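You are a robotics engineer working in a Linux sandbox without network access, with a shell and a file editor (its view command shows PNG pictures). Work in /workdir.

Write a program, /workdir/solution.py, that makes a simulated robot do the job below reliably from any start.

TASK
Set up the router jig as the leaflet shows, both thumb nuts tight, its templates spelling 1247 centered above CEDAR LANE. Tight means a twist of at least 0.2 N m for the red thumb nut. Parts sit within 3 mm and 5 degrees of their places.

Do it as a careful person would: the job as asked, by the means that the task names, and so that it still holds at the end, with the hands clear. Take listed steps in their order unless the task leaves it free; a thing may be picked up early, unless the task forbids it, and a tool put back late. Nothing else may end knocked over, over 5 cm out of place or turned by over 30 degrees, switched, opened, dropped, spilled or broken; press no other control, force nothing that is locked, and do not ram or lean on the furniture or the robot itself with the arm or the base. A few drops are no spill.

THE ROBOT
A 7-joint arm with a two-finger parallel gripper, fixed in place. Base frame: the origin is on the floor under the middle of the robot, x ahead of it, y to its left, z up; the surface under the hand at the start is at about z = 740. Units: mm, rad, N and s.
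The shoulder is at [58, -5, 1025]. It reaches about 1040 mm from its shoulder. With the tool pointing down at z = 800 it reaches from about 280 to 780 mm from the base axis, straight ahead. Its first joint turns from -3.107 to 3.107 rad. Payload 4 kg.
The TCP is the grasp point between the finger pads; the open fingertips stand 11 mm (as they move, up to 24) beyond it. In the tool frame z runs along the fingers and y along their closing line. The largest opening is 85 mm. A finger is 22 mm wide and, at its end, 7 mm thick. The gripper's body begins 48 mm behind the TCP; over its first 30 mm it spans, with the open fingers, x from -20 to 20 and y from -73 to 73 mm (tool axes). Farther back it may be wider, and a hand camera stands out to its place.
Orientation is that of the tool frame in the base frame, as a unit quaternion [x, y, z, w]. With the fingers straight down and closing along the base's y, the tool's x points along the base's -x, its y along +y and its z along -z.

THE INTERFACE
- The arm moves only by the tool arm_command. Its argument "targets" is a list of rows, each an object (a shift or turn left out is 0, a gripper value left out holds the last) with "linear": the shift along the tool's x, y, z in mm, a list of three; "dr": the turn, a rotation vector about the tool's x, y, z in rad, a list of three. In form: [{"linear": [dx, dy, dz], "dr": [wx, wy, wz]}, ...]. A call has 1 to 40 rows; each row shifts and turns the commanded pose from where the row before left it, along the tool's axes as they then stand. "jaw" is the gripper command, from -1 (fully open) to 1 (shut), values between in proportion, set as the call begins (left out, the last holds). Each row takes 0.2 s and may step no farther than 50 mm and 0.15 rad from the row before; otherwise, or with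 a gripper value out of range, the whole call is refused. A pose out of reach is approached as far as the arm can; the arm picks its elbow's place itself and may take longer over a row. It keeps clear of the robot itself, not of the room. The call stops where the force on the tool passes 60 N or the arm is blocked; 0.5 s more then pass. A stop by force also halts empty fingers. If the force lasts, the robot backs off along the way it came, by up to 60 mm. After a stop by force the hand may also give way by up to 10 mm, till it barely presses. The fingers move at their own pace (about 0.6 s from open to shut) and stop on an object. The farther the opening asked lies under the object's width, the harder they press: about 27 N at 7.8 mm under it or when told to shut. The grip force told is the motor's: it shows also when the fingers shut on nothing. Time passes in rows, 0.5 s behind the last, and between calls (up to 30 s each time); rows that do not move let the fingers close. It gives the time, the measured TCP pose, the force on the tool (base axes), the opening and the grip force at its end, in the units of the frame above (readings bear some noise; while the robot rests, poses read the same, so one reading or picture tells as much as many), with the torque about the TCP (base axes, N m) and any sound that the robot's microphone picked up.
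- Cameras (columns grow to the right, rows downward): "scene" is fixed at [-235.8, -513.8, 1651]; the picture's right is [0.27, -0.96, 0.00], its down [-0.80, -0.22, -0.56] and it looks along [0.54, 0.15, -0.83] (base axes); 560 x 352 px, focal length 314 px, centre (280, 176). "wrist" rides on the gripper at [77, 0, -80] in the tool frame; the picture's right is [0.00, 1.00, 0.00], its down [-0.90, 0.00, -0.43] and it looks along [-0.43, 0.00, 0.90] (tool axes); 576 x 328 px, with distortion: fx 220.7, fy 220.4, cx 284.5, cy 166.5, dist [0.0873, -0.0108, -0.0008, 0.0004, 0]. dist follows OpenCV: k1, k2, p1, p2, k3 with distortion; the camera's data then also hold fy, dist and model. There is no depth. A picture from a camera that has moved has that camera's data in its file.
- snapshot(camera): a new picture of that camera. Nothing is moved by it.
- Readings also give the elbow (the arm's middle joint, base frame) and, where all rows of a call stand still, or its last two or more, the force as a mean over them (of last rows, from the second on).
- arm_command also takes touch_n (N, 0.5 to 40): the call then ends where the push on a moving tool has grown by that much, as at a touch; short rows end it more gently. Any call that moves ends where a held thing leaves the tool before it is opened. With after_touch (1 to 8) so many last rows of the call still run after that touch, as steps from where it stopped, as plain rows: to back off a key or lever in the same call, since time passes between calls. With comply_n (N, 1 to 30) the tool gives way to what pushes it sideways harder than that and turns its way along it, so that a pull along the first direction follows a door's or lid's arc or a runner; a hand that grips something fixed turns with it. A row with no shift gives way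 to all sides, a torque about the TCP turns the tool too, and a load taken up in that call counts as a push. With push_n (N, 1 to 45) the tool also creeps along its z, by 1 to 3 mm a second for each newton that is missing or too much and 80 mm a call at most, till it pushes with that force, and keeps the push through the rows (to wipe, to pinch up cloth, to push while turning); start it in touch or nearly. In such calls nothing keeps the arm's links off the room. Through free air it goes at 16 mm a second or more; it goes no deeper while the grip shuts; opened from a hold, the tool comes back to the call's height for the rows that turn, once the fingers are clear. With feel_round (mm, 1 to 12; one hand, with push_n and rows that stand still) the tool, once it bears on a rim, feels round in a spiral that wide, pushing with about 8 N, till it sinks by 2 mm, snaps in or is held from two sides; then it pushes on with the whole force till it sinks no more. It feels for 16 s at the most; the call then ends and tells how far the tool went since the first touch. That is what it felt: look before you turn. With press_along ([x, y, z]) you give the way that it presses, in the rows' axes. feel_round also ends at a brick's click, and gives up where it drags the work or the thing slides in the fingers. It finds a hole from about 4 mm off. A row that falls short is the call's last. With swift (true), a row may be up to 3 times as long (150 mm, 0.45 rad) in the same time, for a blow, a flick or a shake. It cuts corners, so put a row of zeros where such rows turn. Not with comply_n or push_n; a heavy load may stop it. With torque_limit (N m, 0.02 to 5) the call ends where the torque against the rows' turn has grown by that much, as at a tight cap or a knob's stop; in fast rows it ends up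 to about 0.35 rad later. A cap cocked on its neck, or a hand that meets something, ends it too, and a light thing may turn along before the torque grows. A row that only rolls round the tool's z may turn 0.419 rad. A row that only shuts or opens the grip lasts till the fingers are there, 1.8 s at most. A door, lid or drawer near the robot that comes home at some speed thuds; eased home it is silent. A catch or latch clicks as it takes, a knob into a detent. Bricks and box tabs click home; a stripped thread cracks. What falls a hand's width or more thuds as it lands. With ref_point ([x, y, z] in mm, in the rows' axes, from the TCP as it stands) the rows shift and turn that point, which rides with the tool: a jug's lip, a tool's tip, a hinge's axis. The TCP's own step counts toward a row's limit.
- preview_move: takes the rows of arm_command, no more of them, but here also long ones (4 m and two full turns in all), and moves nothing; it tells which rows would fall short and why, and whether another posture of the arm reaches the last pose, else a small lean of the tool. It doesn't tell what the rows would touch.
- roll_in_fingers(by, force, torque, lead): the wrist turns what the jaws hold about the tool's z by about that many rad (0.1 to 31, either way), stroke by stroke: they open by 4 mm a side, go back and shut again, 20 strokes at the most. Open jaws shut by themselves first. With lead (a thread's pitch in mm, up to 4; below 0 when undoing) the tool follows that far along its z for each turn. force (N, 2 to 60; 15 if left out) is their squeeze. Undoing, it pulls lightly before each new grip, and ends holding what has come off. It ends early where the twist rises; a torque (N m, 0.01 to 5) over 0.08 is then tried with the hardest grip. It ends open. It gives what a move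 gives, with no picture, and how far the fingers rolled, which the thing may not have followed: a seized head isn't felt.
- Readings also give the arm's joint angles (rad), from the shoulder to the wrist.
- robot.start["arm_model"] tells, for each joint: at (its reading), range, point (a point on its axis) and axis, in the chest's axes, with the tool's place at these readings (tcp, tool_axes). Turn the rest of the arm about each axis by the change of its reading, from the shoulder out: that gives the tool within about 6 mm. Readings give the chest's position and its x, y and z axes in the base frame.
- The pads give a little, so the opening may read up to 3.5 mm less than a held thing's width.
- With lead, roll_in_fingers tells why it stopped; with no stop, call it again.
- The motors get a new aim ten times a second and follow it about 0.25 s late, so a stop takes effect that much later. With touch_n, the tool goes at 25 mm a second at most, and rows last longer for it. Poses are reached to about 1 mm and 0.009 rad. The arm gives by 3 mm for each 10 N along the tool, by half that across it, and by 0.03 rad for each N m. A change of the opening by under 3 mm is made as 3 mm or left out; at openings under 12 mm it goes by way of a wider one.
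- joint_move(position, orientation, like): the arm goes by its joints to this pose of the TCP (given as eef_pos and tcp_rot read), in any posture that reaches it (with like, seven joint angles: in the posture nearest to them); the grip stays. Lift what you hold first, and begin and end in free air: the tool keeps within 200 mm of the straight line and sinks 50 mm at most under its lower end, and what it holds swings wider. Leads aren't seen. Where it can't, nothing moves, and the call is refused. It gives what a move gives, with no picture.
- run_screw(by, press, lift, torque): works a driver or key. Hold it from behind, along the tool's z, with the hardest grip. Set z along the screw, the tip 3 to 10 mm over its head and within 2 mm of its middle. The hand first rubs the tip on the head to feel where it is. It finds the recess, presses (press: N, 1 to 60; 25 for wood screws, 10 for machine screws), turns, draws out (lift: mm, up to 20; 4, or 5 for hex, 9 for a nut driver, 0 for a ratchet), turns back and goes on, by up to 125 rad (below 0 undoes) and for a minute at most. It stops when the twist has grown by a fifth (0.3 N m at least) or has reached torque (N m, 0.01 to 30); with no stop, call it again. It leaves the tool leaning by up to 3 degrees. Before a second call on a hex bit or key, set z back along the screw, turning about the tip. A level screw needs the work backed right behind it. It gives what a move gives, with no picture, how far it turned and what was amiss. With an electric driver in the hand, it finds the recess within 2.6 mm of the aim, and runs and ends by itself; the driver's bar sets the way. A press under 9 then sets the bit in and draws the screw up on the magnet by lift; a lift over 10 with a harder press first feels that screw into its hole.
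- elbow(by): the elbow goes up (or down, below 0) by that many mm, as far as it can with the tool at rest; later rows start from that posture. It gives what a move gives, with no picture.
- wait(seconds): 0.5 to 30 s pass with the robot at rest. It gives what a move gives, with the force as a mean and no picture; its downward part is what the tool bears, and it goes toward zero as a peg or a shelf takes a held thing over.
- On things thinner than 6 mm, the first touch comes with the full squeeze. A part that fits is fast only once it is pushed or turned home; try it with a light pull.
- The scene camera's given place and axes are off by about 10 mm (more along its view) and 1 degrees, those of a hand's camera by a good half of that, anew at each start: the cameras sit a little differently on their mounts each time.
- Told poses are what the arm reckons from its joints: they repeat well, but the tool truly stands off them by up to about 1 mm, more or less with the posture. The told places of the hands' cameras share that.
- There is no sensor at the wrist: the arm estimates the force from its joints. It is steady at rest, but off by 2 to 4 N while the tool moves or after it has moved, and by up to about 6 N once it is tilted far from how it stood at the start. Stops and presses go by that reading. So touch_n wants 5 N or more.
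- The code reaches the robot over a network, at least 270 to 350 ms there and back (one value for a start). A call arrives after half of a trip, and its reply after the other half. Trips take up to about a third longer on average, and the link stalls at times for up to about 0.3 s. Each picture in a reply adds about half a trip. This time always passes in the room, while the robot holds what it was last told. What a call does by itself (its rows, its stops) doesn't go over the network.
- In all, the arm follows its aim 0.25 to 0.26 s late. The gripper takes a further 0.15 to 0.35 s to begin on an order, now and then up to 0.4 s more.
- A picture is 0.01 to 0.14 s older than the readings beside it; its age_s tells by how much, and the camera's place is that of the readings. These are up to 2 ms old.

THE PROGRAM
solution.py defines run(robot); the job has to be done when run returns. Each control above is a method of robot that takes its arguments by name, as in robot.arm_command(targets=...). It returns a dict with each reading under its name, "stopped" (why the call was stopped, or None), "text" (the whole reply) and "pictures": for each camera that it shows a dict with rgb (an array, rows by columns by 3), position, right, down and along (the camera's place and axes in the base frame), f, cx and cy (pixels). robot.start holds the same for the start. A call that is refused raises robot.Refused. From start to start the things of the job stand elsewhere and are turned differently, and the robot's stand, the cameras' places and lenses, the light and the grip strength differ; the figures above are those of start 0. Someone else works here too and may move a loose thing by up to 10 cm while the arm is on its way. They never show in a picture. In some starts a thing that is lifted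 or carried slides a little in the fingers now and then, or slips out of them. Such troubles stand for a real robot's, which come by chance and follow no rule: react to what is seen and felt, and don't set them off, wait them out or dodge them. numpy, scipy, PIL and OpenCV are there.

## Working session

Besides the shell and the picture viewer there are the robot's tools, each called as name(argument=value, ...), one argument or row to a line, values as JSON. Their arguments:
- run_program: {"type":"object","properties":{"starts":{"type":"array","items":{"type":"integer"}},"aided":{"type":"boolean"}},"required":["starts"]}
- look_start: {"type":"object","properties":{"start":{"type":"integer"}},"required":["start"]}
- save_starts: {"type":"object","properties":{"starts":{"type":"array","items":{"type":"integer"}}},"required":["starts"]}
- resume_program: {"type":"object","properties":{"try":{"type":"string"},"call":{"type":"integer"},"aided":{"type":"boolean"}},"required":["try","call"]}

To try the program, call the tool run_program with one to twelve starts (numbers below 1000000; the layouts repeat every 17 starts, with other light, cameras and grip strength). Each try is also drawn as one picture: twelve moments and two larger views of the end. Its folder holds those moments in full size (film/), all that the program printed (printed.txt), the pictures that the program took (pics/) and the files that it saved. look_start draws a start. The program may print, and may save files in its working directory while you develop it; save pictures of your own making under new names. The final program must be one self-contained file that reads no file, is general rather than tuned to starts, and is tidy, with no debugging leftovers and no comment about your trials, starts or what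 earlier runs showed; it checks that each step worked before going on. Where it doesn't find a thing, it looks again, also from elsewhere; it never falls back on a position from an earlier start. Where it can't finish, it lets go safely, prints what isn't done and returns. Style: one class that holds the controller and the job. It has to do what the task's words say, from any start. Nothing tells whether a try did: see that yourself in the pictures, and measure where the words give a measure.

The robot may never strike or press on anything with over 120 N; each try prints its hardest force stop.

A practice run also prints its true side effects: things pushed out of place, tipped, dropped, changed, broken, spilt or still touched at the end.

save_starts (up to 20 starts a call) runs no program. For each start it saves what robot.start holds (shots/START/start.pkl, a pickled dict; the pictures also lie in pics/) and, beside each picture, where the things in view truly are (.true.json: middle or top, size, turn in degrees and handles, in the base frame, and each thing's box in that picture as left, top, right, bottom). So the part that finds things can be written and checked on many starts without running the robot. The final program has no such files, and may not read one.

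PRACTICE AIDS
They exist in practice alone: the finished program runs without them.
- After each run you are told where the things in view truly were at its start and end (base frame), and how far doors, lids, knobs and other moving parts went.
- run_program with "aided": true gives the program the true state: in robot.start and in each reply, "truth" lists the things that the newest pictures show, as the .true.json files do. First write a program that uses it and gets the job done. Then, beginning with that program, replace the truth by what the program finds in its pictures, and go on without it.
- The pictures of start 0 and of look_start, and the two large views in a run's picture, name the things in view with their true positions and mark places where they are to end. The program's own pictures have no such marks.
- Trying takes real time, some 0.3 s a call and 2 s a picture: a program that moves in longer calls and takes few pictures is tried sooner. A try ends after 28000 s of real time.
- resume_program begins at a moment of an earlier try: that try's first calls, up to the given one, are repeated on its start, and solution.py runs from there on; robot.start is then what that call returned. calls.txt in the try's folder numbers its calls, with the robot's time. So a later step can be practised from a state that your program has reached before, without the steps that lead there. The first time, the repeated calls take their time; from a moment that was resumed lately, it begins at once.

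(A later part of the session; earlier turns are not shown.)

```bash
cd /workdir && sh mk.sh && cmp job.py job_v3.py && wc -l job.py && awk 'length>120' job.py | wc -l && cat src/a_head.py src/b_init.py
```

```text
1569 job.py
0
"""Set up the router letter jig: rails, clamp bars, thumb nuts, then 1247 above CEDAR LANE.

Poses are 4 x 4 matrices in mm. A part's frame lies in the middle of its top face, with z up and y
along the line on which it is gripped. The jig's frame lies in the middle of the bed, level with the
tops of its end blocks, with x along the writing and y toward the leaflet.
"""
from contextlib import suppress
from functools import lru_cache
from itertools import product
from types import SimpleNamespace as Record

import cv2
import numpy as np
from scipy.optimize import least_squares
from scipy.spatial.transform import Rotation

# The words, each with its row (1 is nearer the leaflet) and its first column.
WORDS = (("1247", 1, 3), ("CEDAR", -1, 0), ("LANE", -1, 6))

THICK, RAIL_TOP = 10.0, 11.0  # rails, bars and templates are equally thick
POST_X, POST_Y, STUD_TOP, DOWEL_TOP, BOARD_WIDTH = 205.0, 60.0, 33.0, 20.0, 148.0
PIN_Y, PIN_HEIGHT, PIN_PITCH = 17.0, 7.0, 36.0
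COLUMNS = PIN_PITCH * (np.arange(10) - 4.5)
NUT_RADIUS, NUT_HEIGHT, THREAD_PITCH, THREAD_LENGTH = 12.5, 15.0, 1.0, 6.0
TABLE_Z, JIG_HEIGHT, MAT_HEIGHT = 740.0, 38.0, 8.0
JIG_BASE = ((-230, -95, -JIG_HEIGHT), (230, 95, -20))  # two corners

GRIP_DEPTH = 8.5  # of the fingertips under a part's top
CRUISE = STUD_TOP + 14  # the hand and what it holds travel this high over the jig
HOVER = 40.0  # the hand takes its last look from this far short of a grip
NEAR, FAR = 160.0, 260.0  # heights of the camera for close and for wide views
TOUCH, TIGHT = 6.0, 0.4  # N, N m
SLACK = 2.0  # a part is felt to be seated up to this far over its place
FIRM_DEPTH = 5.0  # a shallower grip only serves to draw a part to a better place
DETOUR = 8.0  # the cost of a grip with which a part can only be set aside
LEANS = (-0.5, 0.95)  # how far the hand can lean just over the bench, camera down and camera up
MOST_ROLL = 0.7  # how far it can roll sideways there
STROKE = (-0.5, np.pi / 2 - 0.5)  # the hand's leans before and after it gives a template a quarter turn
SPAN = 540.0  # the hand stays this near the middle of the jig: furniture may stand past the mats
WIDE_OPEN = 85.0
LEVEL = (20, 20, 3, .0003, .01, .1)  # how far off the pose of something that lies level may be


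def shape(size, tint, faces=((0, 0),), thick=THICK, holes=(), bore=0.0, pegs=(), peg_tint=-.5, wall_tint=.5):
    """A kind of thing: level faces of that size, with holes, and round pegs (x, y, foot, top, radius, rounding).

    A tint is a mix of R, G, B in which a face or peg stands out from what lies behind it, or a face from its walls.
    """
    return Record(size=size, tint=np.reshape(tint, (-1, 3)).astype(float), faces=faces, thick=thick, holes=holes,
                  bore=bore, pegs=np.reshape(pegs, (-1, 6)).astype(float), peg_tint=peg_tint, wall_tint=wall_tint)


GREY, PIN_HOLES = [(-1.5, 0, 1.5), (-.25, -.25, -.25), (.15, .15, .15)], [(0, -21.5), (0, 21.5)]
SHAPES = {
    "bed": shape((452, 170), (1, 0, -1), thick=JIG_HEIGHT, peg_tint=(-1, 0, 1),
                 pegs=[(x, y, 10, DOWEL_TOP if y else STUD_TOP, 3, 1)
                       for x in (-POST_X, POST_X) for y in (-POST_Y, 0, POST_Y)]),
    "wide rail": shape((440, 43), (-.4, 0, 1), holes=[(-POST_X, 0), (POST_X, 0)], bore=3.5,
                       pegs=[(x, y, 0, PIN_HEIGHT, 2, 2) for x in COLUMNS for y in (-PIN_Y, PIN_Y)]),
    "narrow rail": shape((440, 14), (-.4, 0, 1), holes=[(-POST_X, 0), (POST_X, 0)], bore=3.5,
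                         pegs=[(x, 0, 0, PIN_HEIGHT, 2, 2) for x in COLUMNS]),
    "clamp bar": shape((150, 24), GREY, holes=[(-POST_Y, 0), (0, 0), (POST_Y, 0)], bore=3.3),
    "thumb nut": shape((2 * NUT_RADIUS,) * 2, (0, 0, 0), faces=(), thick=NUT_HEIGHT, holes=[(0, 0)], bore=3,
                       pegs=[(0, 0, -9.5, 0, NUT_RADIUS, 1), (0, 0, -NUT_HEIGHT, -9.5, 7.5, 0)], peg_tint=(1, -1, 0)),
    "digit": shape((34, 54), (-1, 0, 1), holes=PIN_HOLES, bore=2.5),
    "letter": shape((34, 54), (1, 0, -1), holes=PIN_HOLES, bore=2.5),
    "back": shape((34, 54), GREY, holes=PIN_HOLES, bore=2.5, wall_tint=1.5 * np.eye(3)),  # a template, face down
}
RAILS, TEMPLATES = ("wide rail", "narrow rail"), ("digit", "letter", "back")
STOCK = {"wide rail": 1, "narrow rail": 2, "clamp bar": 2, "thumb nut": 2}
RIM, HOLE, PEG = range(3)  # the sorts of edge

# The strokes cut into the templates, as runs of x, y in mm.
GLYPHS = {
    "1": [(3.5, 13, 3.5, -13), (2.5, 12, -3, 6.5)],
    "2": [(-6.5, 10.5, -3, 12, 2, 12, 5.5, 9.5, 6.2, 5, 4, 0, -6.5, -11.7, 6.5, -11.7)],
    "4": [(4.5, 13, 4.5, -13), (-1, 7.5, -7.8, -5.3, -1, -5.5), (5, -5.5, 7.8, -5.5)],
    "5": [(5, 12, -5, 12, -6.2, 0), (-1.5, 2, 2, 1.5, 5.5, -1.5, 6.2, -6, 4, -10.5, -1, -12, -6.3, -10.3)],
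    "7": [(-6.5, 12, 6, 12, -3.5, -13)],
    "A": [(-9.2, -13, 0, 12.5, 9.2, -13), (-1.2, -6.2, 1.2, -6.2)],
    "C": [(-.7, 11.7, -3, 10.5, -6, 6, -7, 0, -6, -6, -3, -10.5, -.7, -11.7), (4.2, 11.5, 6.5, 10.3),
          (4.2, -11.5, 6.5, -10.3)],
    "D": [(-8.7, 13, -8.7, -13), (-3, 12, 2, 11.5, 6.5, 8, 8.8, 2, 8.8, -2, 6.5, -8, 2, -11.5, -3, -12)],
    "E": [(-6.2, 13, -6.2, -13), (-.5, 12, 6, 12), (-.5, 0, 5, 0), (-.5, -12, 6, -12)],
    "L": [(-6.2, 13, -6.2, -11.7, 6.5, -11.7)],
    "M": [(-9.5, -13, -9.5, 13), (-8, 12, -2.3, -6.5), (2.3, -6.5, 8, 12), (9.5, 13, 9.5, -13)],
    "N": [(-7.5, 13, -7.5, -13), (-1.9, 5.5, 6.5, -12), (7.5, 13, 7.5, -13)],
    "R": [(-7, 13, -7, -13), (-1.2, 12, 2, 11.5, 5.3, 8.5, 5.8, 4, 3.5, -.5, -1.2, -2), (0, -2, 6.5, -13)],
}


class Failed(Exception):
    """A step that did not work."""


# ---------------------------------------------------------------------------------------- geometry

def frame(position=(0, 0, 0), turn=(0, 0, 0)):
    """A pose from a position and a rotation vector or matrix."""
    pose = np.eye(4)
    turn = np.array(turn, float)
    pose[:3, :3] = turn if turn.ndim == 2 else cv2.Rodrigues(turn)[0]
    pose[:3, 3] = position
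    return pose


def flat(x=0.0, y=0.0, z=0.0, yaw=0.0):
    return frame((x, y, z), (0, 0, yaw))


def inverse(pose):
    return frame(-pose[:3, 3] @ pose[:3, :3], pose[:3, :3].T)


def carry(pose, points):
    return np.asarray(points, float) @ pose[:3, :3].T + pose[:3, 3]


def turn_of(pose):
    return Rotation.from_matrix(pose[:3, :3]).as_rotvec()


def nudged(pose, shift=(0, 0, 0), turn=(0, 0, 0)):
    """The pose shifted along, and turned in place about, the base's axes."""
    return frame(pose[:3, 3] + shift, frame(turn=turn)[:3, :3] @ pose[:3, :3])


def yaw_of(pose):
    return np.arctan2(pose[1, 0], pose[0, 0])


def gap(pose, other):
    return norm(pose[:3, 3] - other[:3, 3])


def wrap(angle):
    return (angle + np.pi) % (2 * np.pi) - np.pi


def norm(vectors):
    return np.linalg.norm(vectors, axis=-1)


def squared_up(axes):
    """The rotation nearest to three rounded axes."""
    u, _, vt = np.linalg.svd(np.array(axes, float).T)
    return u @ vt


def grid(xs, ys, z=0.0):
    x, y = np.meshgrid(xs, ys)
    return np.stack([x, y, np.full_like(x, z, dtype=float)], -1)


def ring(centre, radius, count):
    """Points on a level circle, and their outward normals."""
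    angles = np.arange(count) * 2 * np.pi / count
    normals = np.stack([np.cos(angles), np.sin(angles), 0 * angles], -1)
    return np.array([*centre, 0.0]) + radius * normals, normals


def between(start, end, pace=20.0):
    """Poses on the straight way to the end, a row apart."""
    shift, turn = end[:3, 3] - start[:3, 3], turn_of(end @ inverse(start))
    count = int(max(norm(shift) / pace, norm(turn) / 0.14)) + 1
    return [nudged(start, part * shift, part * turn) for part in np.arange(1, count + 1) / count]


def route(*corners):
    """Rows from corner to corner, with a row of rest at each; legs too short to matter are left out."""
    rows = []
    for corner in corners[1:]:
        start = rows[-1] if rows else corners[0]
        if gap(start, corner) > 2:
            rows += between(start, corner) + [corner]
    return rows


def skin(box, spacing):
    """Points on the faces of a box that is given by two corners."""
    axes = [np.linspace(low, high, int((high - low) / spacing) + 2) for low, high in zip(*box)]
    points = np.stack(np.meshgrid(*axes), -1).reshape(-1, 3)
    return points[np.any((points == box[0]) | (points == box[1]), 1)]


# ------------------------------------------------------------------------------------------ shapes

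def face_edges(kind):
    """The level edges of a thing, clear of its corners: rows of point, outward normal and sort."""
    form, rows = SHAPES[kind], []
    for middle in form.faces:
        for axis, side in product((0, 1), (-1, 1)):
            reach, normal = form.size[1 - axis] / 2 - 3, side * np.eye(3)[axis]
            places = np.linspace(-reach, reach, int(4 * reach ** 0.6))
            if kind == "bed" and axis == 1:  # between the end blocks lies the narrower work board
                rows += [[x, side * BOARD_WIDTH / 2, 0, *normal, RIM] for x in np.linspace(-178, 178, 90)]
                places = np.add.outer((-POST_X, POST_X), np.linspace(-16, 16, 20)).ravel()
            rows += [[*((*middle, 0) + normal * form.size[axis] / 2 + place * np.eye(3)[1 - axis]), *normal, RIM]
                     for place in places]
    for middle in form.holes:
        rows += [[*point, *-normal, HOLE] for point, normal in zip(*ring(middle, form.bore, 16))]
    return np.array(rows)


def peg_outline(peg, eye):
    """The outline of a round peg as seen from the eye: rows of point, outward normal and sort."""
    x, y, foot, top, radius, rounding = peg
    points, normals = ring((x, y), radius, int(4 + 4 * radius))
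    facing, rows = np.sum((eye - points) * normals, 1), []
    for z, up, bevel in ((top, 1, rounding), (foot, -1, 0)):
        outward = normals * abs(eye[2] - z) + np.outer(np.abs(facing), (0, 0, up))
        outward /= norm(outward)[:, None]
        rim = points + (0, 0, z) + bevel * (outward - normals - (0, 0, up))
        rows += list(np.c_[rim, outward, np.full(len(rim), PEG)][(facing > 0) != ((eye[2] - z) * up > 0)])
    away = np.array([x - eye[0], y - eye[1]])
    if norm(away) > 2 * radius:
        for side, z in product((-1, 1), np.linspace(foot, top - rounding, 5)[1:-1]):
            angle = np.arctan2(away[1], away[0]) + side * np.arccos(-radius / norm(away))
            cos, sin = np.cos(angle), np.sin(angle)
            rows.append([x + radius * cos, y + radius * sin, z, cos, sin, 0, PEG])
    return np.reshape(rows, (-1, 7))


def upper_edges(kind, pose):
    """The long edges of what faces upward on a rail or bar that has rolled: rows of point, outward normal and sort."""
    length, width = SHAPES[kind].size
    return np.array([[x, side * width / 2, (up - 1) * THICK / 2 - 0.01, 0, 0.7 * side, 0.7 * up, RIM]
                     for side, up in product((-1, 1), (-1, 1)) if (side * pose[2, 1] > 0.5) != (up * pose[2, 2] > 0.5)
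                     for x in np.linspace(3 - length / 2, length / 2 - 3, 90)])


def edges_in_view(kind, eye, pose):
    """The edges of a thing that show well from the eye: rows of point, outward normal and sort."""
    def steep(edges, reach):
        return edges[norm(edges[:, :3] - eye) < reach]

    pegs = SHAPES[kind].pegs
    outlines = [peg_outline(peg, eye) for peg in pegs]
    if kind in RAILS and on_edge(pose):
        holes = steep(EDGES[kind][EDGES[kind][:, 6] == HOLE], 1.7 * eye[2])
        return steep(np.vstack([upper_edges(kind, pose), holes, *outlines]), 1.7 * eye @ pose[2, :3])
    if kind != "thumb nut":
        edges = steep(np.vstack([EDGES[kind], *outlines]), 1.7 * eye[2])
        if kind == "clamp bar":  # its walls look like its top, so the foot of a wall in view stands in for the rim
            edges[(edges[:, 6] == RIM) & (np.sum((eye - edges[:, :3]) * edges[:, 3:6], 1) > 0), 2] = -THICK
        return edges
    rows = [steep(EDGES[kind], 3 * eye[2]), steep(EDGES[kind] - NUT_HEIGHT * np.eye(7)[2], -3 * eye[2])]
    for outline, (_, _, foot, top, radius, _) in zip(outlines, pegs[::-1]):  # knob and collar hide each other
        rays = outline[:, :3] + np.arange(-30, 30)[:, None, None] * (outline[:, :3] - eye) / norm(eye)
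        hidden = (norm(rays[..., :2]) < radius + 1) & (rays[..., 2] > foot - 0.5) & (rays[..., 2] < top + 0.5)
        rows.append(outline[~hidden.any(0)])
    return np.vstack(rows)


def solid_boxes(kind):
    """Boxes, as two corners each, that hold a thing's body and then its pegs."""
    form = SHAPES[kind]
    x, y = np.divide(form.size, 2)
    return np.array([((-x, -y, -form.thick), (x, y, 0))] + [JIG_BASE] * (kind == "bed")
                    + [((x - r, y - r, min(foot, 0)), (x + r, y + r, top)) for x, y, foot, top, r, _ in form.pegs])


def has_colour(kind, colours):
    """Which of the colours may be those of such a part."""
    red, green, blue = np.moveaxis(colours, -1, 0)
    if kind == "thumb nut":
        return (red > 1.1 * green + 20) & (np.abs(green - blue) < 0.2 * (red - green))
    if kind in ("digit", "letter"):
        warmth = (red - blue) / (colours.max(-1) + 1)
        return warmth < -0.15 if kind == "digit" else warmth > 0.3
    return np.ptp(colours, axis=-1) < 0.25 * (colours.max(-1) + 10)


def lightness(kind, colours):
    """A measure in which a part's top is lighter than its holes; the holes in a grey back show their colour."""
    return colours.min(-1) if kind == "back" else colours.max(-1)


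def on_edge(pose):
    """Whether a part has rolled well over about its length."""
    return abs(pose[2, 1]) > 0.5


def holes_of(part):
    return carry(part.pose, [(*hole, 0) for hole in SHAPES[part.kind].holes])


def corners_of(part):
    return carry(part.pose, list(product(*BOXES[part.kind][0].T)))


def levelled(kind, pose):
    """The pose without any slope of under 3 mm across the part, and along which of x and y that leaves it level."""
    if kind == "thumb nut":
        pose = pose @ flat(yaw=np.arctan2(-pose[2, 1], -pose[2, 0]))
    level = (np.abs(pose[2, :2]) * SHAPES[kind].size < 3) & (abs(pose[2, 2]) > 0.8)
    x, y = pose[2, :2] * level * np.sign(pose[2, 2])
    return pose @ frame(turn=(-y, x, 0)), level


def between_pads(grip, kind, share=1.0):
    """A part's pose in the tool frame, brought by that share to where the two pads square and centre it."""
    side = grip[:3, np.abs(grip[1, :3]).argmax()]
    turn = np.cross(side, (0, np.sign(side[1]), 0))
    if kind == "thumb nut":
        turn = grip[1, 2] * np.cross((0, 1, 0), grip[:3, 2])
    grip = nudged(grip, turn=share * turn)
    return nudged(grip, (0, -share * carry(grip, (0, 0, -THICK / 2))[1], 0))


def uprighted(grip, kind):
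    """A part's pose in the tool frame, turned as far as it would be left tipped when the hand sets it down."""
    if abs(grip[1, 2]) > 0.7:  # it is held by its faces, and will fall flat about its far edge
        side = np.sign(grip[2, 1])
        edge = np.array([0, side * SHAPES[kind].size[1] / 2, -THICK])
        return grip @ frame(edge, (side * (np.pi / 2 - MOST_ROLL), 0, 0)) @ frame(-edge)
    lean = np.arctan2(grip[0, 2], -grip[2, 2])
    return nudged(grip, turn=(0, lean - np.clip(lean, *LEANS), 0))


def glyph_face(strokes):
    """A template's face, 1 where it is solid, at 2 pixels a mm over x -14 .. 14 and y -25 .. 25."""
    face = np.full((408, 232), 255, np.uint8)
    for stroke in strokes:
        run = np.round(np.reshape(stroke, (-1, 2)) * 8 + (115.5, 203.5)).astype(np.int32)
        cv2.polylines(face, [run], False, 0, 28)
    face[:97] = face[311:] = 255
    for row in (32, 376):
        cv2.circle(face, (116, row), 20, 0, -1)
    return cv2.GaussianBlur(face.astype(np.float32) / 255, (0, 0), 5)[4::4, 4::4]


def fingertip(opening):
    """How far the fingertips stand beyond the TCP."""
    return float(np.interp(opening, (0, 20, 30, 42, 55, 64, 75, 85), (24, 24, 23.5, 22.3, 20, 18, 14.8, 11)))


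def hand_boxes(opening):
    """Boxes in the tool frame, as two corners each, that hold the two fingers, then their links and the palm."""
    half, tip = opening / 2, fingertip(opening)
    boxes = [((-11.3, side * (half - .3), tip - 40), (11.3, side * (half + 7.3), tip + .3)) for side in (-1, 1)]
    for side in (-1, 1):
        boxes += [((-14, side * (half + 6), tip - 45), (14, side * (half + 16), tip - 20)),
                  ((-20, side * (half + 2), -70), (20, side * (half / 2 + 58), tip - 38))]
    return np.sort(np.array(boxes + [((-20, -45, -80), (20, 45, -48))], float), axis=1)


@lru_cache(maxsize=None)
def hand_points(opening):
    """Points on the hand, its camera and the wrist, in the tool frame."""
    boxes = hand_boxes(opening)
    behind = np.array([((40, -48, -115), (102, 48, -68)), ((-48, -48, -300), (48, 48, -80))], float)
    return np.vstack([skin(box, spacing) for some, spacing in ((boxes[:2], 3), (boxes[2:], 9), (behind, 25))
                      for box in some])


def like_turns(kind):
    """The turns about z that leave a part looking the same."""
    return (0.0,) if kind in TEMPLATES else ANY_TURN if kind == "thumb nut" else (0.0, np.pi)


def righting_grip(part, hold, width, cost=0.0):
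    """A grip by which to set a part aside; the more upright the hand, and in the end the part, the better."""
    left, lean = norm(turn_of(hold @ uprighted(inverse(hold), part.kind))), norm((part.pose @ hold)[:2, 2])
    return Record(hold=hold, width=width, opening=width + 10, depth=GRIP_DEPTH, aside=True,
                  cost=DETOUR + cost + 20 * left + 4 * lean)


def nut_grips(part):
    """The ways to grip a nut that has tipped over."""
    width, holds = 2 * NUT_RADIUS, []
    middle, up = carry(part.pose, (0, 0, -THICK / 2)), part.pose[:3, 2]
    floor = middle[2] - THICK / 2 * abs(up[2]) - NUT_RADIUS * norm(up[:2])
    for turn, lean in product(ANY_TURN + np.arctan2(up[1], up[0]), np.linspace(*LEANS, 15)):
        tool = flat(*middle, turn) @ FINGERS_DOWN @ frame(turn=(0, lean, 0)) @ frame((0, 0, 3 - fingertip(width)))
        lowest = middle[2] - 3 * np.cos(lean) - 11.3 * np.sin(abs(lean))
        holds.append(inverse(part.pose) @ nudged(tool, (0, 0, max(0.0, floor + 1.2 - lowest))))
    return [righting_grip(part, hold, width) for hold in holds if abs(hold[2, 1]) < 0.2]


def edge_grips(part):
    """The ways to grip a rail or bar by the two faces of the long edge that is uppermost."""
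    edge = frame((0, 0, -THICK / 2), (-np.sign(part.pose[2, 1]) * np.pi / 2, 0, 0))
    return [righting_grip(part, edge @ flat(0, shift, SHAPES[part.kind].size[1] / 2 - depth, turn) @ FINGERS_DOWN
                          @ frame(turn=(0, lean, 0)) @ frame((0, 0, -fingertip(THICK))), THICK, abs(shift) / 2 - depth)
            for turn, lean, shift, depth in product((0, np.pi), (0, .3), (0, 4, -4), (8, 6))]


def pin_grips(part):
    """The ways to lift a rail by the middle two pins of a row; a leaning hand takes them with its lower corner."""
    width, ways = PIN_PITCH + 4, []
    slants = [(0, shift) for shift in (0, 4, -4, 8, -8)] + [(lean, 7 * np.sign(lean)) for lean in (.3, -.3, .6, -.6)]
    for row, turn, (lean, shift) in product(set(SHAPES[part.kind].pegs[:, 1]), ANY_TURN[3::6], slants):
        tips = flat(0, row, 1.2 + (11.3 - abs(shift)) * np.sin(abs(lean)), turn) @ FINGERS_DOWN
        hold = tips @ frame(turn=(0, lean, 0)) @ frame((shift, 0, -fingertip(width)))
        ways.append(righting_grip(part, hold, width, 0.1 * abs(shift) + 6 * abs(lean)))
    return ways


def leaning(height, lean):
    """The tool's pose on a template, with the fingertips about that high over what it lies on."""
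    tips = flat(z=height - THICK + 1.7) @ FINGERS_DOWN @ frame(turn=(0, lean, 0))
    return tips @ frame((0, 0, -fingertip(SHAPES["back"].size[1])))


def grip_on(part, choice):
    """A choice of grip worked out: the tool's pose on the part, as deep as what the part lies on allows."""
    form = SHAPES[part.kind]
    width = form.size[not choice.across]
    opening = round(width * np.cos(choice.roll) + THICK * np.sin(abs(choice.roll))) + 2 * choice.play
    axes = flat(z=-THICK / 2, yaw=choice.turn) @ frame((choice.shift, 0, 0), (choice.roll, 0, 0))
    hand = FINGERS_DOWN @ frame(turn=(0, choice.lean, 0)) @ frame((0, 0, -fingertip(width)))
    tips = np.array([carry(axes @ hand, list(product((-11.3, 11.3), (side * width / 2, side * (opening / 2 + 7.3)),
                                                     [fingertip(width)]))) for side in (-1, 1)])
    under = np.clip(tips, *BOXES[part.kind][0]) * (1, 1, 0) - (0, 0, form.thick)
    depth = -tips[:, ::2, 2].min(1).max()
    lift = max(depth - GRIP_DEPTH, 1.2 + ((under - tips) @ part.pose[2, :3]).max())
    return Record(hold=axes @ flat(z=lift) @ hand, width=width, opening=opening, depth=depth - lift,
                  aside=choice.across or depth - lift < FIRM_DEPTH or part.kind == "back",
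                  cost=choice.cost + DETOUR * (depth - lift < FIRM_DEPTH))


def grip_choices(kind):
    """The ways to grip a part that lies right side up.

    The hand turns about the part's z, leans about its closing line, rolls about its own x, shifts along
    the part, and opens by some play on either side. A template may also be gripped across, to set it aside.
    """
    turns = ANY_TURN[::3] if kind in TEMPLATES else like_turns(kind)
    shifts = (0, 3, -3, 6, -6, 9, -9) if kind in TEMPLATES else (0, 12, -12, 24, -24) if kind == "clamp bar" else (0,)
    rolls = (0, .04, -.04, .08, -.08) if kind in TEMPLATES else np.arange(-6, 7) * 0.05
    choices = [Record(turn=turn, lean=lean, roll=roll, shift=shift, play=play,
                      across=kind in TEMPLATES and abs(np.sin(turn)) > 0.5)
               for turn, lean, roll, shift, play in product(turns, (0, .2, -.2, .35, .5, .65), rolls, shifts, (4, 2))]
    for choice in choices:
        choice.cost = (8 * abs(choice.lean) + 15 * abs(choice.roll) + 0.2 * abs(choice.shift) + 0.7 * (4 - choice.play)
                       + DETOUR * choice.across)
    return choices


def ways_to_grip(part):
    if part.kind == "thumb nut" and part.pose[2, 2] < 0.85:
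        return nut_grips(part)
    ways = edge_grips(part) if on_edge(part.pose) and part.kind not in TEMPLATES else []
    if ways and part.pose[2, 2] < 0.4:
        return ways
    if part.kind in RAILS:
        ways += pin_grips(part)
    return ways + [grip_on(part, choice) for choice in GRIPS[part.kind]]


HALF_TURN, ANY_TURN = flat(yaw=np.pi), np.arange(12) * np.pi / 6
ROLLS = [frame(turn=(roll, 0, 0)) for roll in (0, -.15, .15, -.3, .3)]
GRIPS = {kind: grip_choices(kind) for kind in SHAPES}
EDGES = {kind: face_edges(kind) for kind in SHAPES}
BOXES = {kind: solid_boxes(kind) for kind in SHAPES}
FACES = {sign: glyph_face(strokes) for sign, strokes in GLYPHS.items()}
FACE_POINTS = grid(np.arange(-28, 29) / 2, np.arange(-50, 51) / 2)
FINGERS_DOWN = frame(turn=(np.pi, 0, 0))  # the tool, with the camera on the side of +x


class RouterJigJob:
    """Looks, moves and does the job."""

    def __init__(self, robot):
        self.robot = robot
        self.troubles = (Failed, robot.Refused, np.linalg.LinAlgError)
        self.state = robot.start
        self.arm = robot.start["arm_model"]
        self.chest = np.array(robot.start["chest position"])
        self.aim = self.tool()  # the commanded pose, from which the next rows start
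        wrist = robot.start["pictures"]["wrist"]
        camera = frame(wrist["position"], squared_up([wrist[k] for k in ("right", "down", "along")]))
        self.mount = inverse(frame(self.state["eef_pos"], squared_up(self.arm["tool_axes"]))) @ camera
        self.mount_error = np.eye(4)  # from where the hand camera is told to be to where it is
        self.calibrated = False
        self.balance = np.ones(3, np.float32)  # the gains of red, green and blue
        self.table = TABLE_Z
        self.jig, self.jig_in_doubt = None, False
        self.loose, self.placed = [], []
        self.vacated, self.blocked = [], []  # where parts have lain, and where the fingers got no hold
        self.doubted = None  # the part that a last look has not found
        self.lost = set()  # the signs of templates that have gone astray, and so may lie face down
        self.held = None  # the part in the fingers; its grip is its pose in the tool frame
```

```bash
cd /workdir && cat src/c_vision.py
```

```text
    # ------------------------------------------------------------------------------------ pictures

    def view_of(self, picture, opening=None):
        """A picture with its lens and pose; one from the hand also knows the tool's pose and opening."""
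        told = frame(picture["position"], squared_up([picture[k] for k in ("right", "down", "along")]))
        lens = (picture["f"], picture.get("fy", picture["f"]), picture["cx"], picture["cy"])
        image = cv2.GaussianBlur(np.minimum(np.asarray(picture["rgb"], np.float32) * self.balance, 255), (0, 0), 0.5)
        tool = None if opening is None else told @ inverse(self.mount)
        return Record(image=image, lens=lens, dist=picture.get("dist", np.zeros(5)), told=told, tool=tool,
                      opening=opening, stray=np.eye(4))

    def set_balance(self, view):
        """Take the commonest colour in a view, that of the bench, as grey from now on."""
        pixels = cv2.blur(view.image, (5, 5))[::4, ::4].reshape(-1, 3)
        hues = np.log(pixels[(pixels.min(1) > 20) & (pixels.max(1) < 245)])
        hues -= hues.mean(1, keepdims=True)
        cast = np.zeros(3)
        for scale in np.geomspace(0.2, 0.04, 12):
            cast = np.average(hues, 0, np.exp(-0.5 * (norm(hues - cast) / scale) ** 2))
        balance = self.balance * np.exp(-cast)
        balance = np.float32(balance / balance.min())
        view.image, self.balance = np.minimum(view.image * balance / self.balance, 255), balance
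        return view

    def eye(self, view):
        return view.told if view.tool is None else view.told @ self.mount_error @ view.stray

    def project(self, view, points, eye=None):
        local = carry(inverse(self.eye(view) if eye is None else eye), points)
        x, y = np.moveaxis(np.clip(local[..., :2] / np.maximum(local[..., 2:], 1e-3), -1.6, 1.6), -1, 0)
        k1, k2, p1, p2, k3 = view.dist
        fx, fy, cx, cy = view.lens
        r = x * x + y * y
        gain = 1 + r * (k1 + r * (k2 + r * k3))
        return np.stack([fx * (x * gain + 2 * p1 * x * y + p2 * (r + 2 * x * x)) + cx,
                         fy * (y * gain + p1 * (r + 2 * y * y) + 2 * p2 * x * y) + cy], -1)

    def in_sight(self, view, points):
        """Which points lie in the picture and are not hidden by the hand."""
        pixels = self.project(view, points)
        seen = np.all((pixels > 2) & (pixels < np.array(view.image.shape[1::-1]) - 3), -1)
        if view.tool is not None:
            eye = (self.mount @ self.mount_error)[:3, 3]
            rays = (carry(inverse(view.tool), points) - eye + 1e-9).astype(np.float32)
            slack = 0.0 if self.calibrated else 8.0
            for low, high in hand_boxes(view.opening):
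                a, b = (low - slack - eye) / rays, (high + slack - eye) / rays
                enter, leave = np.minimum(a, b).max(-1), np.maximum(a, b).min(-1)
                seen &= (enter > leave) | (enter > 1) | (leave < 0)
        return seen

    @staticmethod
    def sample(view, pixels):
        where = pixels.astype(np.float32).reshape(-1, pixels.shape[-2], 2)
        colours = cv2.remap(view.image, where, None, cv2.INTER_CUBIC, borderMode=cv2.BORDER_REPLICATE)
        return np.maximum(colours, 0).reshape(*pixels.shape[:-1], 3)

    def colours(self, view, points):
        """The colours that the view shows at a grid of points, and which of them are in sight."""
        return self.sample(view, self.project(view, points)), self.in_sight(view, points)

    # ------------------------------------------------------------------------------- fitting edges

    def match_edges(self, kind, pose, view, reach):
        """Find a thing's edges within reach pixels of where the pose puts them.

        Gives each edge's offset in pixels, how far to trust it, and how a small twist of the thing or of
        the camera would move it.
        """
        def pixel(local):
            return self.project(view, carry(pose, local))

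        form, to_eye = SHAPES[kind], inverse(self.eye(view)) @ pose
        edges = edges_in_view(kind, inverse(to_eye)[:3, 3], pose)
        for margin in (-1.5, 1.5):
            edges = edges[self.in_sight(view, carry(pose, edges[:, :3] + margin * edges[:, 3:6]))]
        if not len(edges):
            return np.zeros((0, 15))
        points, normals, sort = edges[:, :3], edges[:, 3:6], edges[:, 6]
        centres = pixel(points)
        slopes = np.stack([pixel(points + 0.01 * axis) - centres for axis in np.eye(3)], -1) / 0.01
        along = np.einsum("nij,nj->ni", slopes, np.cross((0, 0, 1.0), normals))
        along /= np.maximum(norm(along), 1e-9)[:, None]
        across = along[:, ::-1] * (1, -1)
        across *= np.sign(np.einsum("ni,nij,nj->n", across, slopes, normals))[:, None]
        gains = np.einsum("ni,nij->nj", across, slopes)

        # Where the wall below a rim shows, the top stands out by being brighter; a sliver of wall blurs the edge.
        wall = np.where((sort == RIM) & (points[:, 2] == 0), -gains[:, 2] * form.thick, 0)
        peg_tint = form.tint if on_edge(pose) and kind in RAILS else np.array(form.peg_tint)
        tint = np.select([(sort == PEG)[:, None, None], ((sort == HOLE) | (wall > 3))[:, None, None]],
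                         [peg_tint, form.wall_tint], form.tint)
        steps = np.arange(-reach - 1, reach + 1.01, 0.25)
        line = centres[:, None] + across[:, None] * steps[:, None]
        width = np.where(sort == RIM, 1.2, 0.4)[:, None, None] * along[:, None]
        profile = sum(self.sample(view, line + k * width) for k in (-1, 0, 1)) / 3
        fall = np.einsum("nsc,nkc->nsk", profile[:, :-4] - profile[:, 4:], tint).max(-1)
        steps = steps[2:-2]
        peaks = (fall[:, 1:-1] >= fall[:, :-2]) & (fall[:, 1:-1] > fall[:, 2:])
        merit = np.where(peaks, fall[:, 1:-1], 0) * np.exp(-0.5 * (steps[1:-1] / reach) ** 2)
        best, each = merit.argmax(1) + 1, np.arange(len(points))
        before, top, after = (fall[each, best + k] for k in (-1, 0, 1))
        offset = steps[best] + 0.125 * (before - after) / np.minimum(before - 2 * top + after, -1e-6)
        strength = np.where(merit.max(1) > 1.0, top, 0.0)
        trust = strength ** 2 / (strength ** 2 + 36) * np.select([sort == HOLE, wall > 3, wall > 0.4], [20, 2, .2], 5)
        seen_gains = gains @ to_eye[:3, :3].T
        return np.c_[np.where(strength > 0, offset, 9.0), trust, sort, gains, np.cross(points, gains),
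                     -seen_gains, -np.cross(carry(to_eye, points), seen_gains)]

    def fit(self, kind, pose, views, reaches=(5, 3, 2, 1.5), spread=(20, 20, 5, .3, .3, .5)):
        """Fit a thing to its edges in the views; spread is how far each of its six freedoms may be off.

        Each sort of edge may also seem swollen or shrunk. Gives the pose, the share of each sort of edge
        that agrees with it, as a score the share of the outline in the worst view, and the last linear system.
        """
        start, stiffness = pose, 1 / np.square([*spread, .3, .3, .3])
        for reach in reaches:
            matches = [self.match_edges(kind, pose, view, reach) for view in views]
            found = np.vstack(matches)
            if len(found) < 12:
                return Record(pose=pose, shares=np.zeros(3), score=0.0, sure=False, match=0.0)
            offset, trust, sorts = found[:, 0], found[:, 1], found[:, 2:3] == (RIM, HOLE, PEG)
            slopes = np.c_[found[:, 3:9], sorts]
            gone = inverse(start) @ pose
            gone, step = np.r_[gone[:3, 3], turn_of(gone), 0, 0, 0], np.zeros(9)
            for scale in np.geomspace(reach, max(0.35, reach / 6), 6):
                weight = trust / (1 + ((offset - slopes @ step) / scale) ** 2) ** 2
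                system = (slopes.T * weight) @ slopes + np.diag(stiffness)
                step = np.linalg.solve(system, (slopes.T * weight) @ offset - stiffness * gone)
            pose = pose @ frame(step[:3], step[3:6])
        rest = offset - slopes @ step
        agree, outline = np.abs(rest) < 0.7, sorts[:, RIM if SHAPES[kind].faces else PEG]
        sources = np.repeat(np.arange(len(views)), [len(match) for match in matches])
        outlines = [outline & (sources == k) for k in range(len(views))]
        scores = [agree[some].mean() for some in outlines if some.sum() > 9]
        shares, score = agree @ sorts.astype(float) / np.maximum(sorts.sum(0), 1), min(scores, default=0.0)
        return Record(pose=pose, shares=shares, score=score, sure=score > 0.45 or shares[HOLE] > 0.75,
                      match=np.mean(np.exp(-2 * rest ** 2)), rest=rest, weight=weight, slopes=slopes,
                      camera_slopes=found[:, 9:], system=system, sources=sources)

    def fit_nut(self, middle, views):
        """Fit a nut that stands, leans, or lies on its rim or on its head."""
        lies = [(0, 0), (np.pi, 0), *product((np.pi / 4, np.pi / 2), np.arange(8) * np.pi / 4)]
        fits = [self.fit("thumb nut", flat(*middle, yaw) @ frame(turn=(0, tilt, 0)) @ flat(z=THICK / 2), views,
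                         (10, 6, 4, 3, 2, 1.5), (20, 20, 10, .2, .2, .01)) for tilt, yaw in lies]
        return max(fits, key=lambda fitted: fitted.match + 0.05 * fitted.pose[2, 2])

    def measure(self, kind, pose, views):
        """Fit a part that lies by itself; it is taken to lie level unless a slope fits clearly better."""
        reaches, even, margin = (8, 6, 4, 3, 2, 1.5), flat(*pose[:3, 3], yaw_of(pose)), 0.05
        if kind == "thumb nut":
            rough = self.fit_nut(carry(pose, (0, 0, -THICK / 2)), views)
            margin += 0.15 * (pose[2, 3] > self.jig[2, 3] + STUD_TOP)  # a stud in its hole is misleading
        else:
            starts = [(pose, .2)] + [(even @ roll, .0003) for roll in ROLLS]
            rough = max((self.fit(kind, start, views, reaches, (20, 20, 10, free, .2, .3)) for start, free in starts),
                        key=lambda fitted: fitted.match)
        pose, level = levelled(kind, rough.pose)
        sloped = self.fit(kind, pose, views, (2, 1.5), (5, 5, 5, *np.where(level[::-1], .0003, .1), .1))
        even = self.fit(kind, even, views, reaches, (20, 20, 10, .0003, .0003, .3))
        return sloped if sloped.match > even.match + margin else even

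    # ------------------------------------------------------------------------------- finding parts

    def plan_view(self, view, height, pixel=1.0):
        """The level plane at that height as the view shows it: its points, colours and what is in sight."""
        eye = self.eye(view)
        above = eye[2, 3] - height
        middle = eye[:2, 3] + eye[:2, 2] * 0.5 * above
        span = np.arange(-1.25 * above, 1.25 * above, pixel)
        points = grid(middle[0] + span, middle[1] + span, height)
        seen = self.in_sight(view, points[::3, ::3]).astype(np.uint8)
        seen = cv2.erode(np.kron(seen, np.ones((3, 3), np.uint8))[:len(span), :len(span)], np.ones((5, 5)))
        return Record(points=points, image=self.sample(view, self.project(view, points)), seen=seen > 0)

    @staticmethod
    def find_holes(kind, plan, least):
        """Round dark spots that may be holes in such a part."""
        smooth, radius = cv2.GaussianBlur(plan.image, (0, 0), 0.8), SHAPES[kind].bore
        light = lightness(kind, smooth) + 6
        shifts = np.round(ring((0, 0), radius + 1.7, 8)[0][:, :2]).astype(int)
        around = np.sort([np.roll(light, shift, (0, 1)) for shift in shifts], 0)[1]
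        depth = np.where(plan.seen, 1 - cv2.GaussianBlur(light, (0, 0), radius / 2.5) / around, 0)
        rows, columns = np.nonzero((depth > least) & (depth == cv2.dilate(depth, np.ones((7, 7)))))
        colours = np.median([smooth[(rows + r) % len(light), (columns + c) % len(light)] for r, c in shifts], 0)
        return plan.points[rows, columns][has_colour(kind, colours.reshape(-1, 3))]

    @staticmethod
    def hole_pairs(spots, kind, slack):
        """The level poses that put a part's two end holes on two of the spots."""
        first, last = np.array(SHAPES[kind].holes, float)[[0, -1]]
        gaps = norm(spots[:, None] - spots[None])
        own = np.arctan2(*(last - first)[::-1])
        return [flat(*(spots[i] + spots[j]) / 2, np.arctan2(*(spots[j] - spots[i])[1::-1]) - own)
                for i, j in np.argwhere(np.triu(np.abs(gaps - norm(last - first)) < slack))]

    def colour_share(self, kind, pose, views):
        """How much of a line along a part's top has the part's colour in the views."""
        reach = SHAPES[kind].size[0] / 2 - 3
        line = carry(pose, grid(np.linspace(-reach, reach, 40), [16.0 * (kind in TEMPLATES)]))
        right = np.concatenate([has_colour(kind, colours[seen]) for colours, seen in
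                                (self.colours(view, line) for view in views)])
        return right.sum() / max(len(right), 1)

    def signs_of(self, kind):
        if kind == "back":
            return [sign for sign in GLYPHS if sign in self.lost]
        return [sign for sign in GLYPHS if sign.isdigit() == (kind == "digit")]

    def read_glyph(self, kind, pose, view):
        """The sign on a template: how well it matches, the sign, and the template's upright pose."""
        colours, seen = self.colours(view, carry(pose, FACE_POINTS * (-1 if kind == "back" else 1, 1, 1)))
        if seen.mean() < 0.7:
            return 0.0, None, pose
        light = lightness(kind, colours)
        face = (light / (cv2.blur(cv2.dilate(light, np.ones((13, 13))), (13, 13)) + 1))[seen]
        face = (face - face.mean()) / (face.std() + 1e-6)
        readings = [(float(np.mean(face * (model[seen] - model[seen].mean())) / model[seen].std()), sign, pose @ turn)
                    for sign in self.signs_of(kind)
                    for model, turn in ((FACES[sign], np.eye(4)), (FACES[sign][::-1, ::-1], HALF_TURN))]
        return max(readings, key=lambda reading: reading[0])

    def find_templates(self, view, plan):
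        found = []
        for kind in filter(self.signs_of, TEMPLATES):
            guesses = [self.read_glyph(kind, pose, view)
                       for pose in self.hole_pairs(self.find_holes(kind, plan, 0.15), kind, 8)]
            for (match, _, guess), tilt in product(sorted(guesses, key=lambda guess: -guess[0]), (0, .35, -.35)):
                if match > 0.3 + abs(tilt) / 2 and all(norm(guess[:2, 3] - other.pose[:2, 3]) > 25 for other in found):
                    fitted = self.fit(kind, guess @ frame(turn=(0, tilt, 0)), [view], (4, 4, 3, 2, 1.5),
                                      (20, 20, 12, .3, .3, .5))
                    match, sign, pose = self.read_glyph(kind, fitted.pose, view)
                    if match > 0.75 and fitted.score > 0.4:
                        found.append(Record(kind=kind, sign=sign, pose=pose, score=match, view=view))
        return found

    def find_strips(self, kinds, views, plans):
        """The rails or clamp bars in the views, found by their end holes and tried by their edges."""
        form, spots = SHAPES[kinds[0]], []
        for view, plan in zip(views, plans):
            spots += [Record(place=place, view=view, off=norm(place - self.eye(view)[:3, 3]))
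                      for place in self.find_holes(kinds[0], plan, 0.3)]
        spots = [spot for spot in spots if not any(other.off < spot.off and other.view is not spot.view
                                                   and norm(other.place - spot.place) < 6 for other in spots)]
        found, reach = [], form.holes[-1][0]
        for guess in self.hole_pairs(np.reshape([spot.place for spot in spots], (-1, 3)), kinds[0], reach / 6):
            ends = [min(spots, key=lambda spot: norm(spot.place - end)).view
                    for end in carry(guess, [(-reach, 0, 0), (reach, 0, 0)])]
            ends = ends[:1] if ends[0] is ends[1] else ends
            if self.colour_share(kinds[0], guess, ends) < 0.8:
                continue
            for kind in kinds:
                fitted = self.fit(kind, guess, ends, (5, 4, 3, 2, 1.5), (20, 20, 20, .1, .15, .5))
                if kind == "clamp bar" and fitted.shares[HOLE] > 0.6:
                    fitted = self.measure(kind, fitted.pose, ends)
                least = (.5, .65, .4) if kind in RAILS else (.7, .85, 0)
                if np.all(np.r_[fitted.score, fitted.shares[HOLE:]] >= least):
                    found.append(Record(kind=kind, sign=None, pose=fitted.pose, score=fitted.shares.sum()))
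        return found

    def pin_rows(self, view, near):
        """The likeliest rows of pins in a view that lie about as the pose does; their spacing tells their height."""
        plan, way, eye = self.plan_view(view, self.jig[2, 3]), near[:2, 0], self.eye(view)[:3, 3]
        smooth = cv2.GaussianBlur(plan.image, (0, 0), 1.0)
        before, after = (smooth - np.roll(smooth, np.round(side * way[::-1]).astype(int), (0, 1)) for side in (-6, 6))
        speck = np.sqrt(np.maximum(before * after, 0).sum(-1)) * plan.seen
        spots = np.argwhere((speck > 6) & (speck == cv2.dilate(speck, np.ones((9, 9)))))[:, ::-1]
        steps = (spots[None] - spots[:, None]) / 4
        i, k = np.nonzero((np.abs(norm(steps) / PIN_PITCH - 1) < 0.17) & (steps @ way > 0.93 * norm(steps)))
        counts = np.add.outer(np.arange(-5, 1), np.arange(19) / 2)[..., None]
        rows = (spots[i, None, None] + counts * steps[i, k, None, None]).reshape(-1, 19, 2)
        x, y = np.clip(rows + 0.5, 0, len(speck) - 1).astype(int).T
        strength, poses = np.log(cv2.dilate(speck, np.ones((5, 5)))[y, x] + 3), []
        for row in rows[np.argsort(-np.tanh(strength[::2] - np.median(strength[1::2], 0)).mean(0))[:300]]:
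            middle, step = plan.points[0, 0] + (*row[9], 0), row[2] - row[0]
            pose = flat(*eye + (middle - eye) * PIN_PITCH / norm(step), np.arctan2(step[1], step[0]))
            if norm((inverse(near) @ pose)[:2, 3] / (100, 200)) < 1:
                poses += [pose] * all(norm((inverse(other) @ pose)[1:3, 3] / (1, 3)) > 6 for other in poses)
        return poses[:5]

    def find_fallen_rail(self, part, views):
        """Near where a rail was, the best find of one that has rolled but shows a row of pins; as a list."""
        def best(starts):
            return max((self.fit(part.kind, start, views, (4, 3, 2, 1.5), (10, 10, 10, .3, .1, .1))
                        for start in starts), key=lambda fitted: fitted.match)

        found = []
        for row in (row for view in views for row in self.pin_rows(view, part.pose)):
            rough = best(row @ frame(turn=(roll, 0, 0)) @ flat(0, -y, -PIN_HEIGHT / 2)
                         for roll, y in product(np.arange(-4, 5) * 0.45, set(SHAPES[part.kind].pegs[:, 1])))
            fitted = best(rough.pose @ flat(count * PIN_PITCH) for count in range(-2, 3))
            rail = Record(kind=part.kind, sign=None, pose=fitted.pose, score=fitted.match)
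            resting = corners_of(rail)[:, 2].min() < self.jig[2, 3] + DOWEL_TOP
            if rail.score > 0.45 and resting and gap(rail.pose, part.pose) > 4:
                found += [rail] * (not any(self.alike(rail, other) for other in self.loose + self.placed))
        return sorted(found, key=lambda rail: -rail.score)[:1]

    def find_nuts(self, view, plan):
        mask = np.uint8(has_colour("thumb nut", plan.image) & plan.seen)
        _, _, boxes, middles = cv2.connectedComponentsWithStats(cv2.morphologyEx(mask, cv2.MORPH_OPEN, np.ones((5, 5))))
        found = []
        for box, middle in zip(boxes[1:], middles[1:]):
            if 250 < box[4] < 1500:
                fitted = self.fit_nut(plan.points[0, 0] + (*middle, 0), [view])
                if fitted.score > 0.6:
                    found.append(Record(kind="thumb nut", sign=None, pose=fitted.pose, score=fitted.match))
        return found

    def find_parts(self, views, levels):
        """The parts in the views whose tops lie near one of the levels, the best find for each."""
        found, kept = [], []
        for level in levels:
            plans = [self.plan_view(view, level) for view in views]
            if self.count(self.placed, RAILS) < 3:
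                found += self.find_strips(RAILS, views, plans)
            for view, plan in zip(views, plans):
                found += self.find_templates(view, plan) + self.find_nuts(view, plan)
                found += self.find_strips(("clamp bar",), [view], [plan])
        for part in sorted(found, key=lambda part: -part.score):
            if 5 < part.pose[2, 3] - self.table < 90 and not any(self.alike(part, other) for other in kept):
                kept.append(Record(kind=part.kind, sign=part.sign, pose=levelled(part.kind, part.pose)[0]))
        return kept

    @staticmethod
    def alike(part, other):
        """Whether two finds may be of one thing."""
        kin = any(part.kind in kinds and other.kind in kinds for kinds in (RAILS, TEMPLATES, [part.kind]))
        offset, depth = carry(inverse(other.pose), part.pose[:3, 3]), 8 if part.kind in RAILS else 30
        return kin and np.all(np.abs(offset) < (*np.divide(SHAPES[other.kind].size, 2) + 2, depth))

    @staticmethod
    def count(parts, kinds):
        return sum(part.kind in kinds for part in parts)

    def find_bed(self, view):
        """The bed's rough pose and how well it matches: a broad board of light wood on a green base."""
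        span = np.arange(-1000, 1000, 5.0)
        colours, seen = self.colours(view, grid(span, span, TABLE_Z + JIG_HEIGHT))
        red, green, blue = np.moveaxis(colours * seen[..., None], -1, 0)
        wood = np.clip((red - blue) / np.median(view.image) - 0.2, 0, 0.3) / 0.3 * (green > 0.55 * red)
        base = np.clip((green - red) / (green + red + 10) - 0.04, 0, 0.06) / 0.06
        near = np.hypot(*np.meshgrid(span, span)) < 850
        best = (-1.0, None)
        for yaw in np.radians(np.arange(0, 180, 3)):
            x, y = np.abs(np.moveaxis(carry(flat(yaw=-yaw), grid(span[148:253], span[148:253])), -1, 0))[:2]
            board, beside = (x < 222) & (y < 70), (x < 240) & (y < 105) & ((x > 228) | (y > 80))
            board, beside = (np.float32(mask / mask.sum()) for mask in (board, beside))
            match = (cv2.filter2D(wood, -1, board - beside) + cv2.filter2D(base, -1, beside)) * near
            row, column = np.unravel_index(match.argmax(), match.shape)
            if match[row, column] > best[0]:
                best = (match[row, column], flat(span[column], span[row], TABLE_Z + JIG_HEIGHT, yaw))
        match, pose = best
        return match, pose if pose[:2, 1] @ pose[:2, 3] > 0 else pose @ HALF_TURN

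    # --------------------------------------------------------------------- calibrating the camera

    def calibrate(self, views):
        """Find how the hand camera truly sits, from templates that are seen from several sides."""
        groups = []
        for view in views:
            for part in self.find_templates(view, self.plan_view(view, self.table + MAT_HEIGHT + THICK)):
                group = next((g for g in groups if g[0].sign == part.sign and gap(g[0].pose, part.pose) < 55), None)
                groups.append([part]) if group is None else group.append(part)
        groups = [group for group in groups if len(group) > 2]
        if len(groups) < 4:
            raise Failed("too few templates are in sight to calibrate the camera")
        in_camera = [[(part.view.told, carry(inverse(self.eye(part.view)), holes_of(part))) for part in group]
                     for group in groups]

        def scatter(error):
            mount_error = frame(error[:3], error[3:] / 200)
            places = [np.array([carry(told @ mount_error, holes) for told, holes in finds]) for finds in in_camera]
            return np.concatenate([(place - np.median(place, 0)).ravel() for place in places] + [error / 30])

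        error = least_squares(scatter, np.zeros(6), loss="soft_l1").x
        firsts = [inverse(self.eye(group[0].view)) @ group[0].pose for group in groups]
        self.mount_error, self.calibrated = frame(error[:3], error[3:] / 200), True
        marks = [Record(kind=group[0].kind, pose=self.eye(group[0].view) @ first,
                        views=[part.view for part in group]) for group, first in zip(groups, firsts)]
        self.refine_mount(marks, (6, 4, 3), (3, 2), (2, 1.5))
        self.table = np.median([mark.pose[2, 3] for mark in marks]) - MAT_HEIGHT - THICK
        return marks

    def refine_mount(self, marks, *rounds):
        """Fit the camera's mount and the marks' poses to all their edges at once.

        Each view may also stray a little by itself, as the arm never stands just where it reckons.
        """
        views = list({id(view): view for mark in marks for view in mark.views}.values())
        stiffness = 1 / np.square([10, 10, 10, .05, .05, .05] + [.2, .2, .2, .0006, .0006, .0006] * len(views))
        for reaches in rounds:
            strays = np.ravel([np.zeros(6)] + [np.r_[view.stray[:3, 3], turn_of(view.stray)] for view in views])
            system, pull = np.diag(stiffness), -stiffness * strays
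            fits = [self.fit(mark.kind, mark.pose, mark.views, reaches) for mark in marks]
            for mark, fitted in zip(marks, fits):
                mark.pose = fitted.pose
                if fitted.score > 0.3:
                    shares = np.array([[True] + [view is other for other in views] for view in mark.views])
                    slopes = (shares[fitted.sources, :, None] * fitted.camera_slopes[:, None]).reshape(-1, len(pull))
                    shared = (slopes.T * fitted.weight) @ fitted.slopes
                    system += (slopes.T * fitted.weight) @ slopes - shared @ np.linalg.solve(fitted.system, shared.T)
                    pull += (slopes.T * fitted.weight) @ fitted.rest
            steps = [frame(step[:3], step[3:]) for step in np.linalg.solve(system, pull).reshape(-1, 6)]
            self.mount_error = self.mount_error @ steps[0]
            for view, step in zip(views, steps[1:]):
                view.stray = view.stray @ step
        if np.median([fitted.shares[HOLE] for fitted in fits]) < 0.75:
            raise Failed("the views do not agree on how the camera sits")
```

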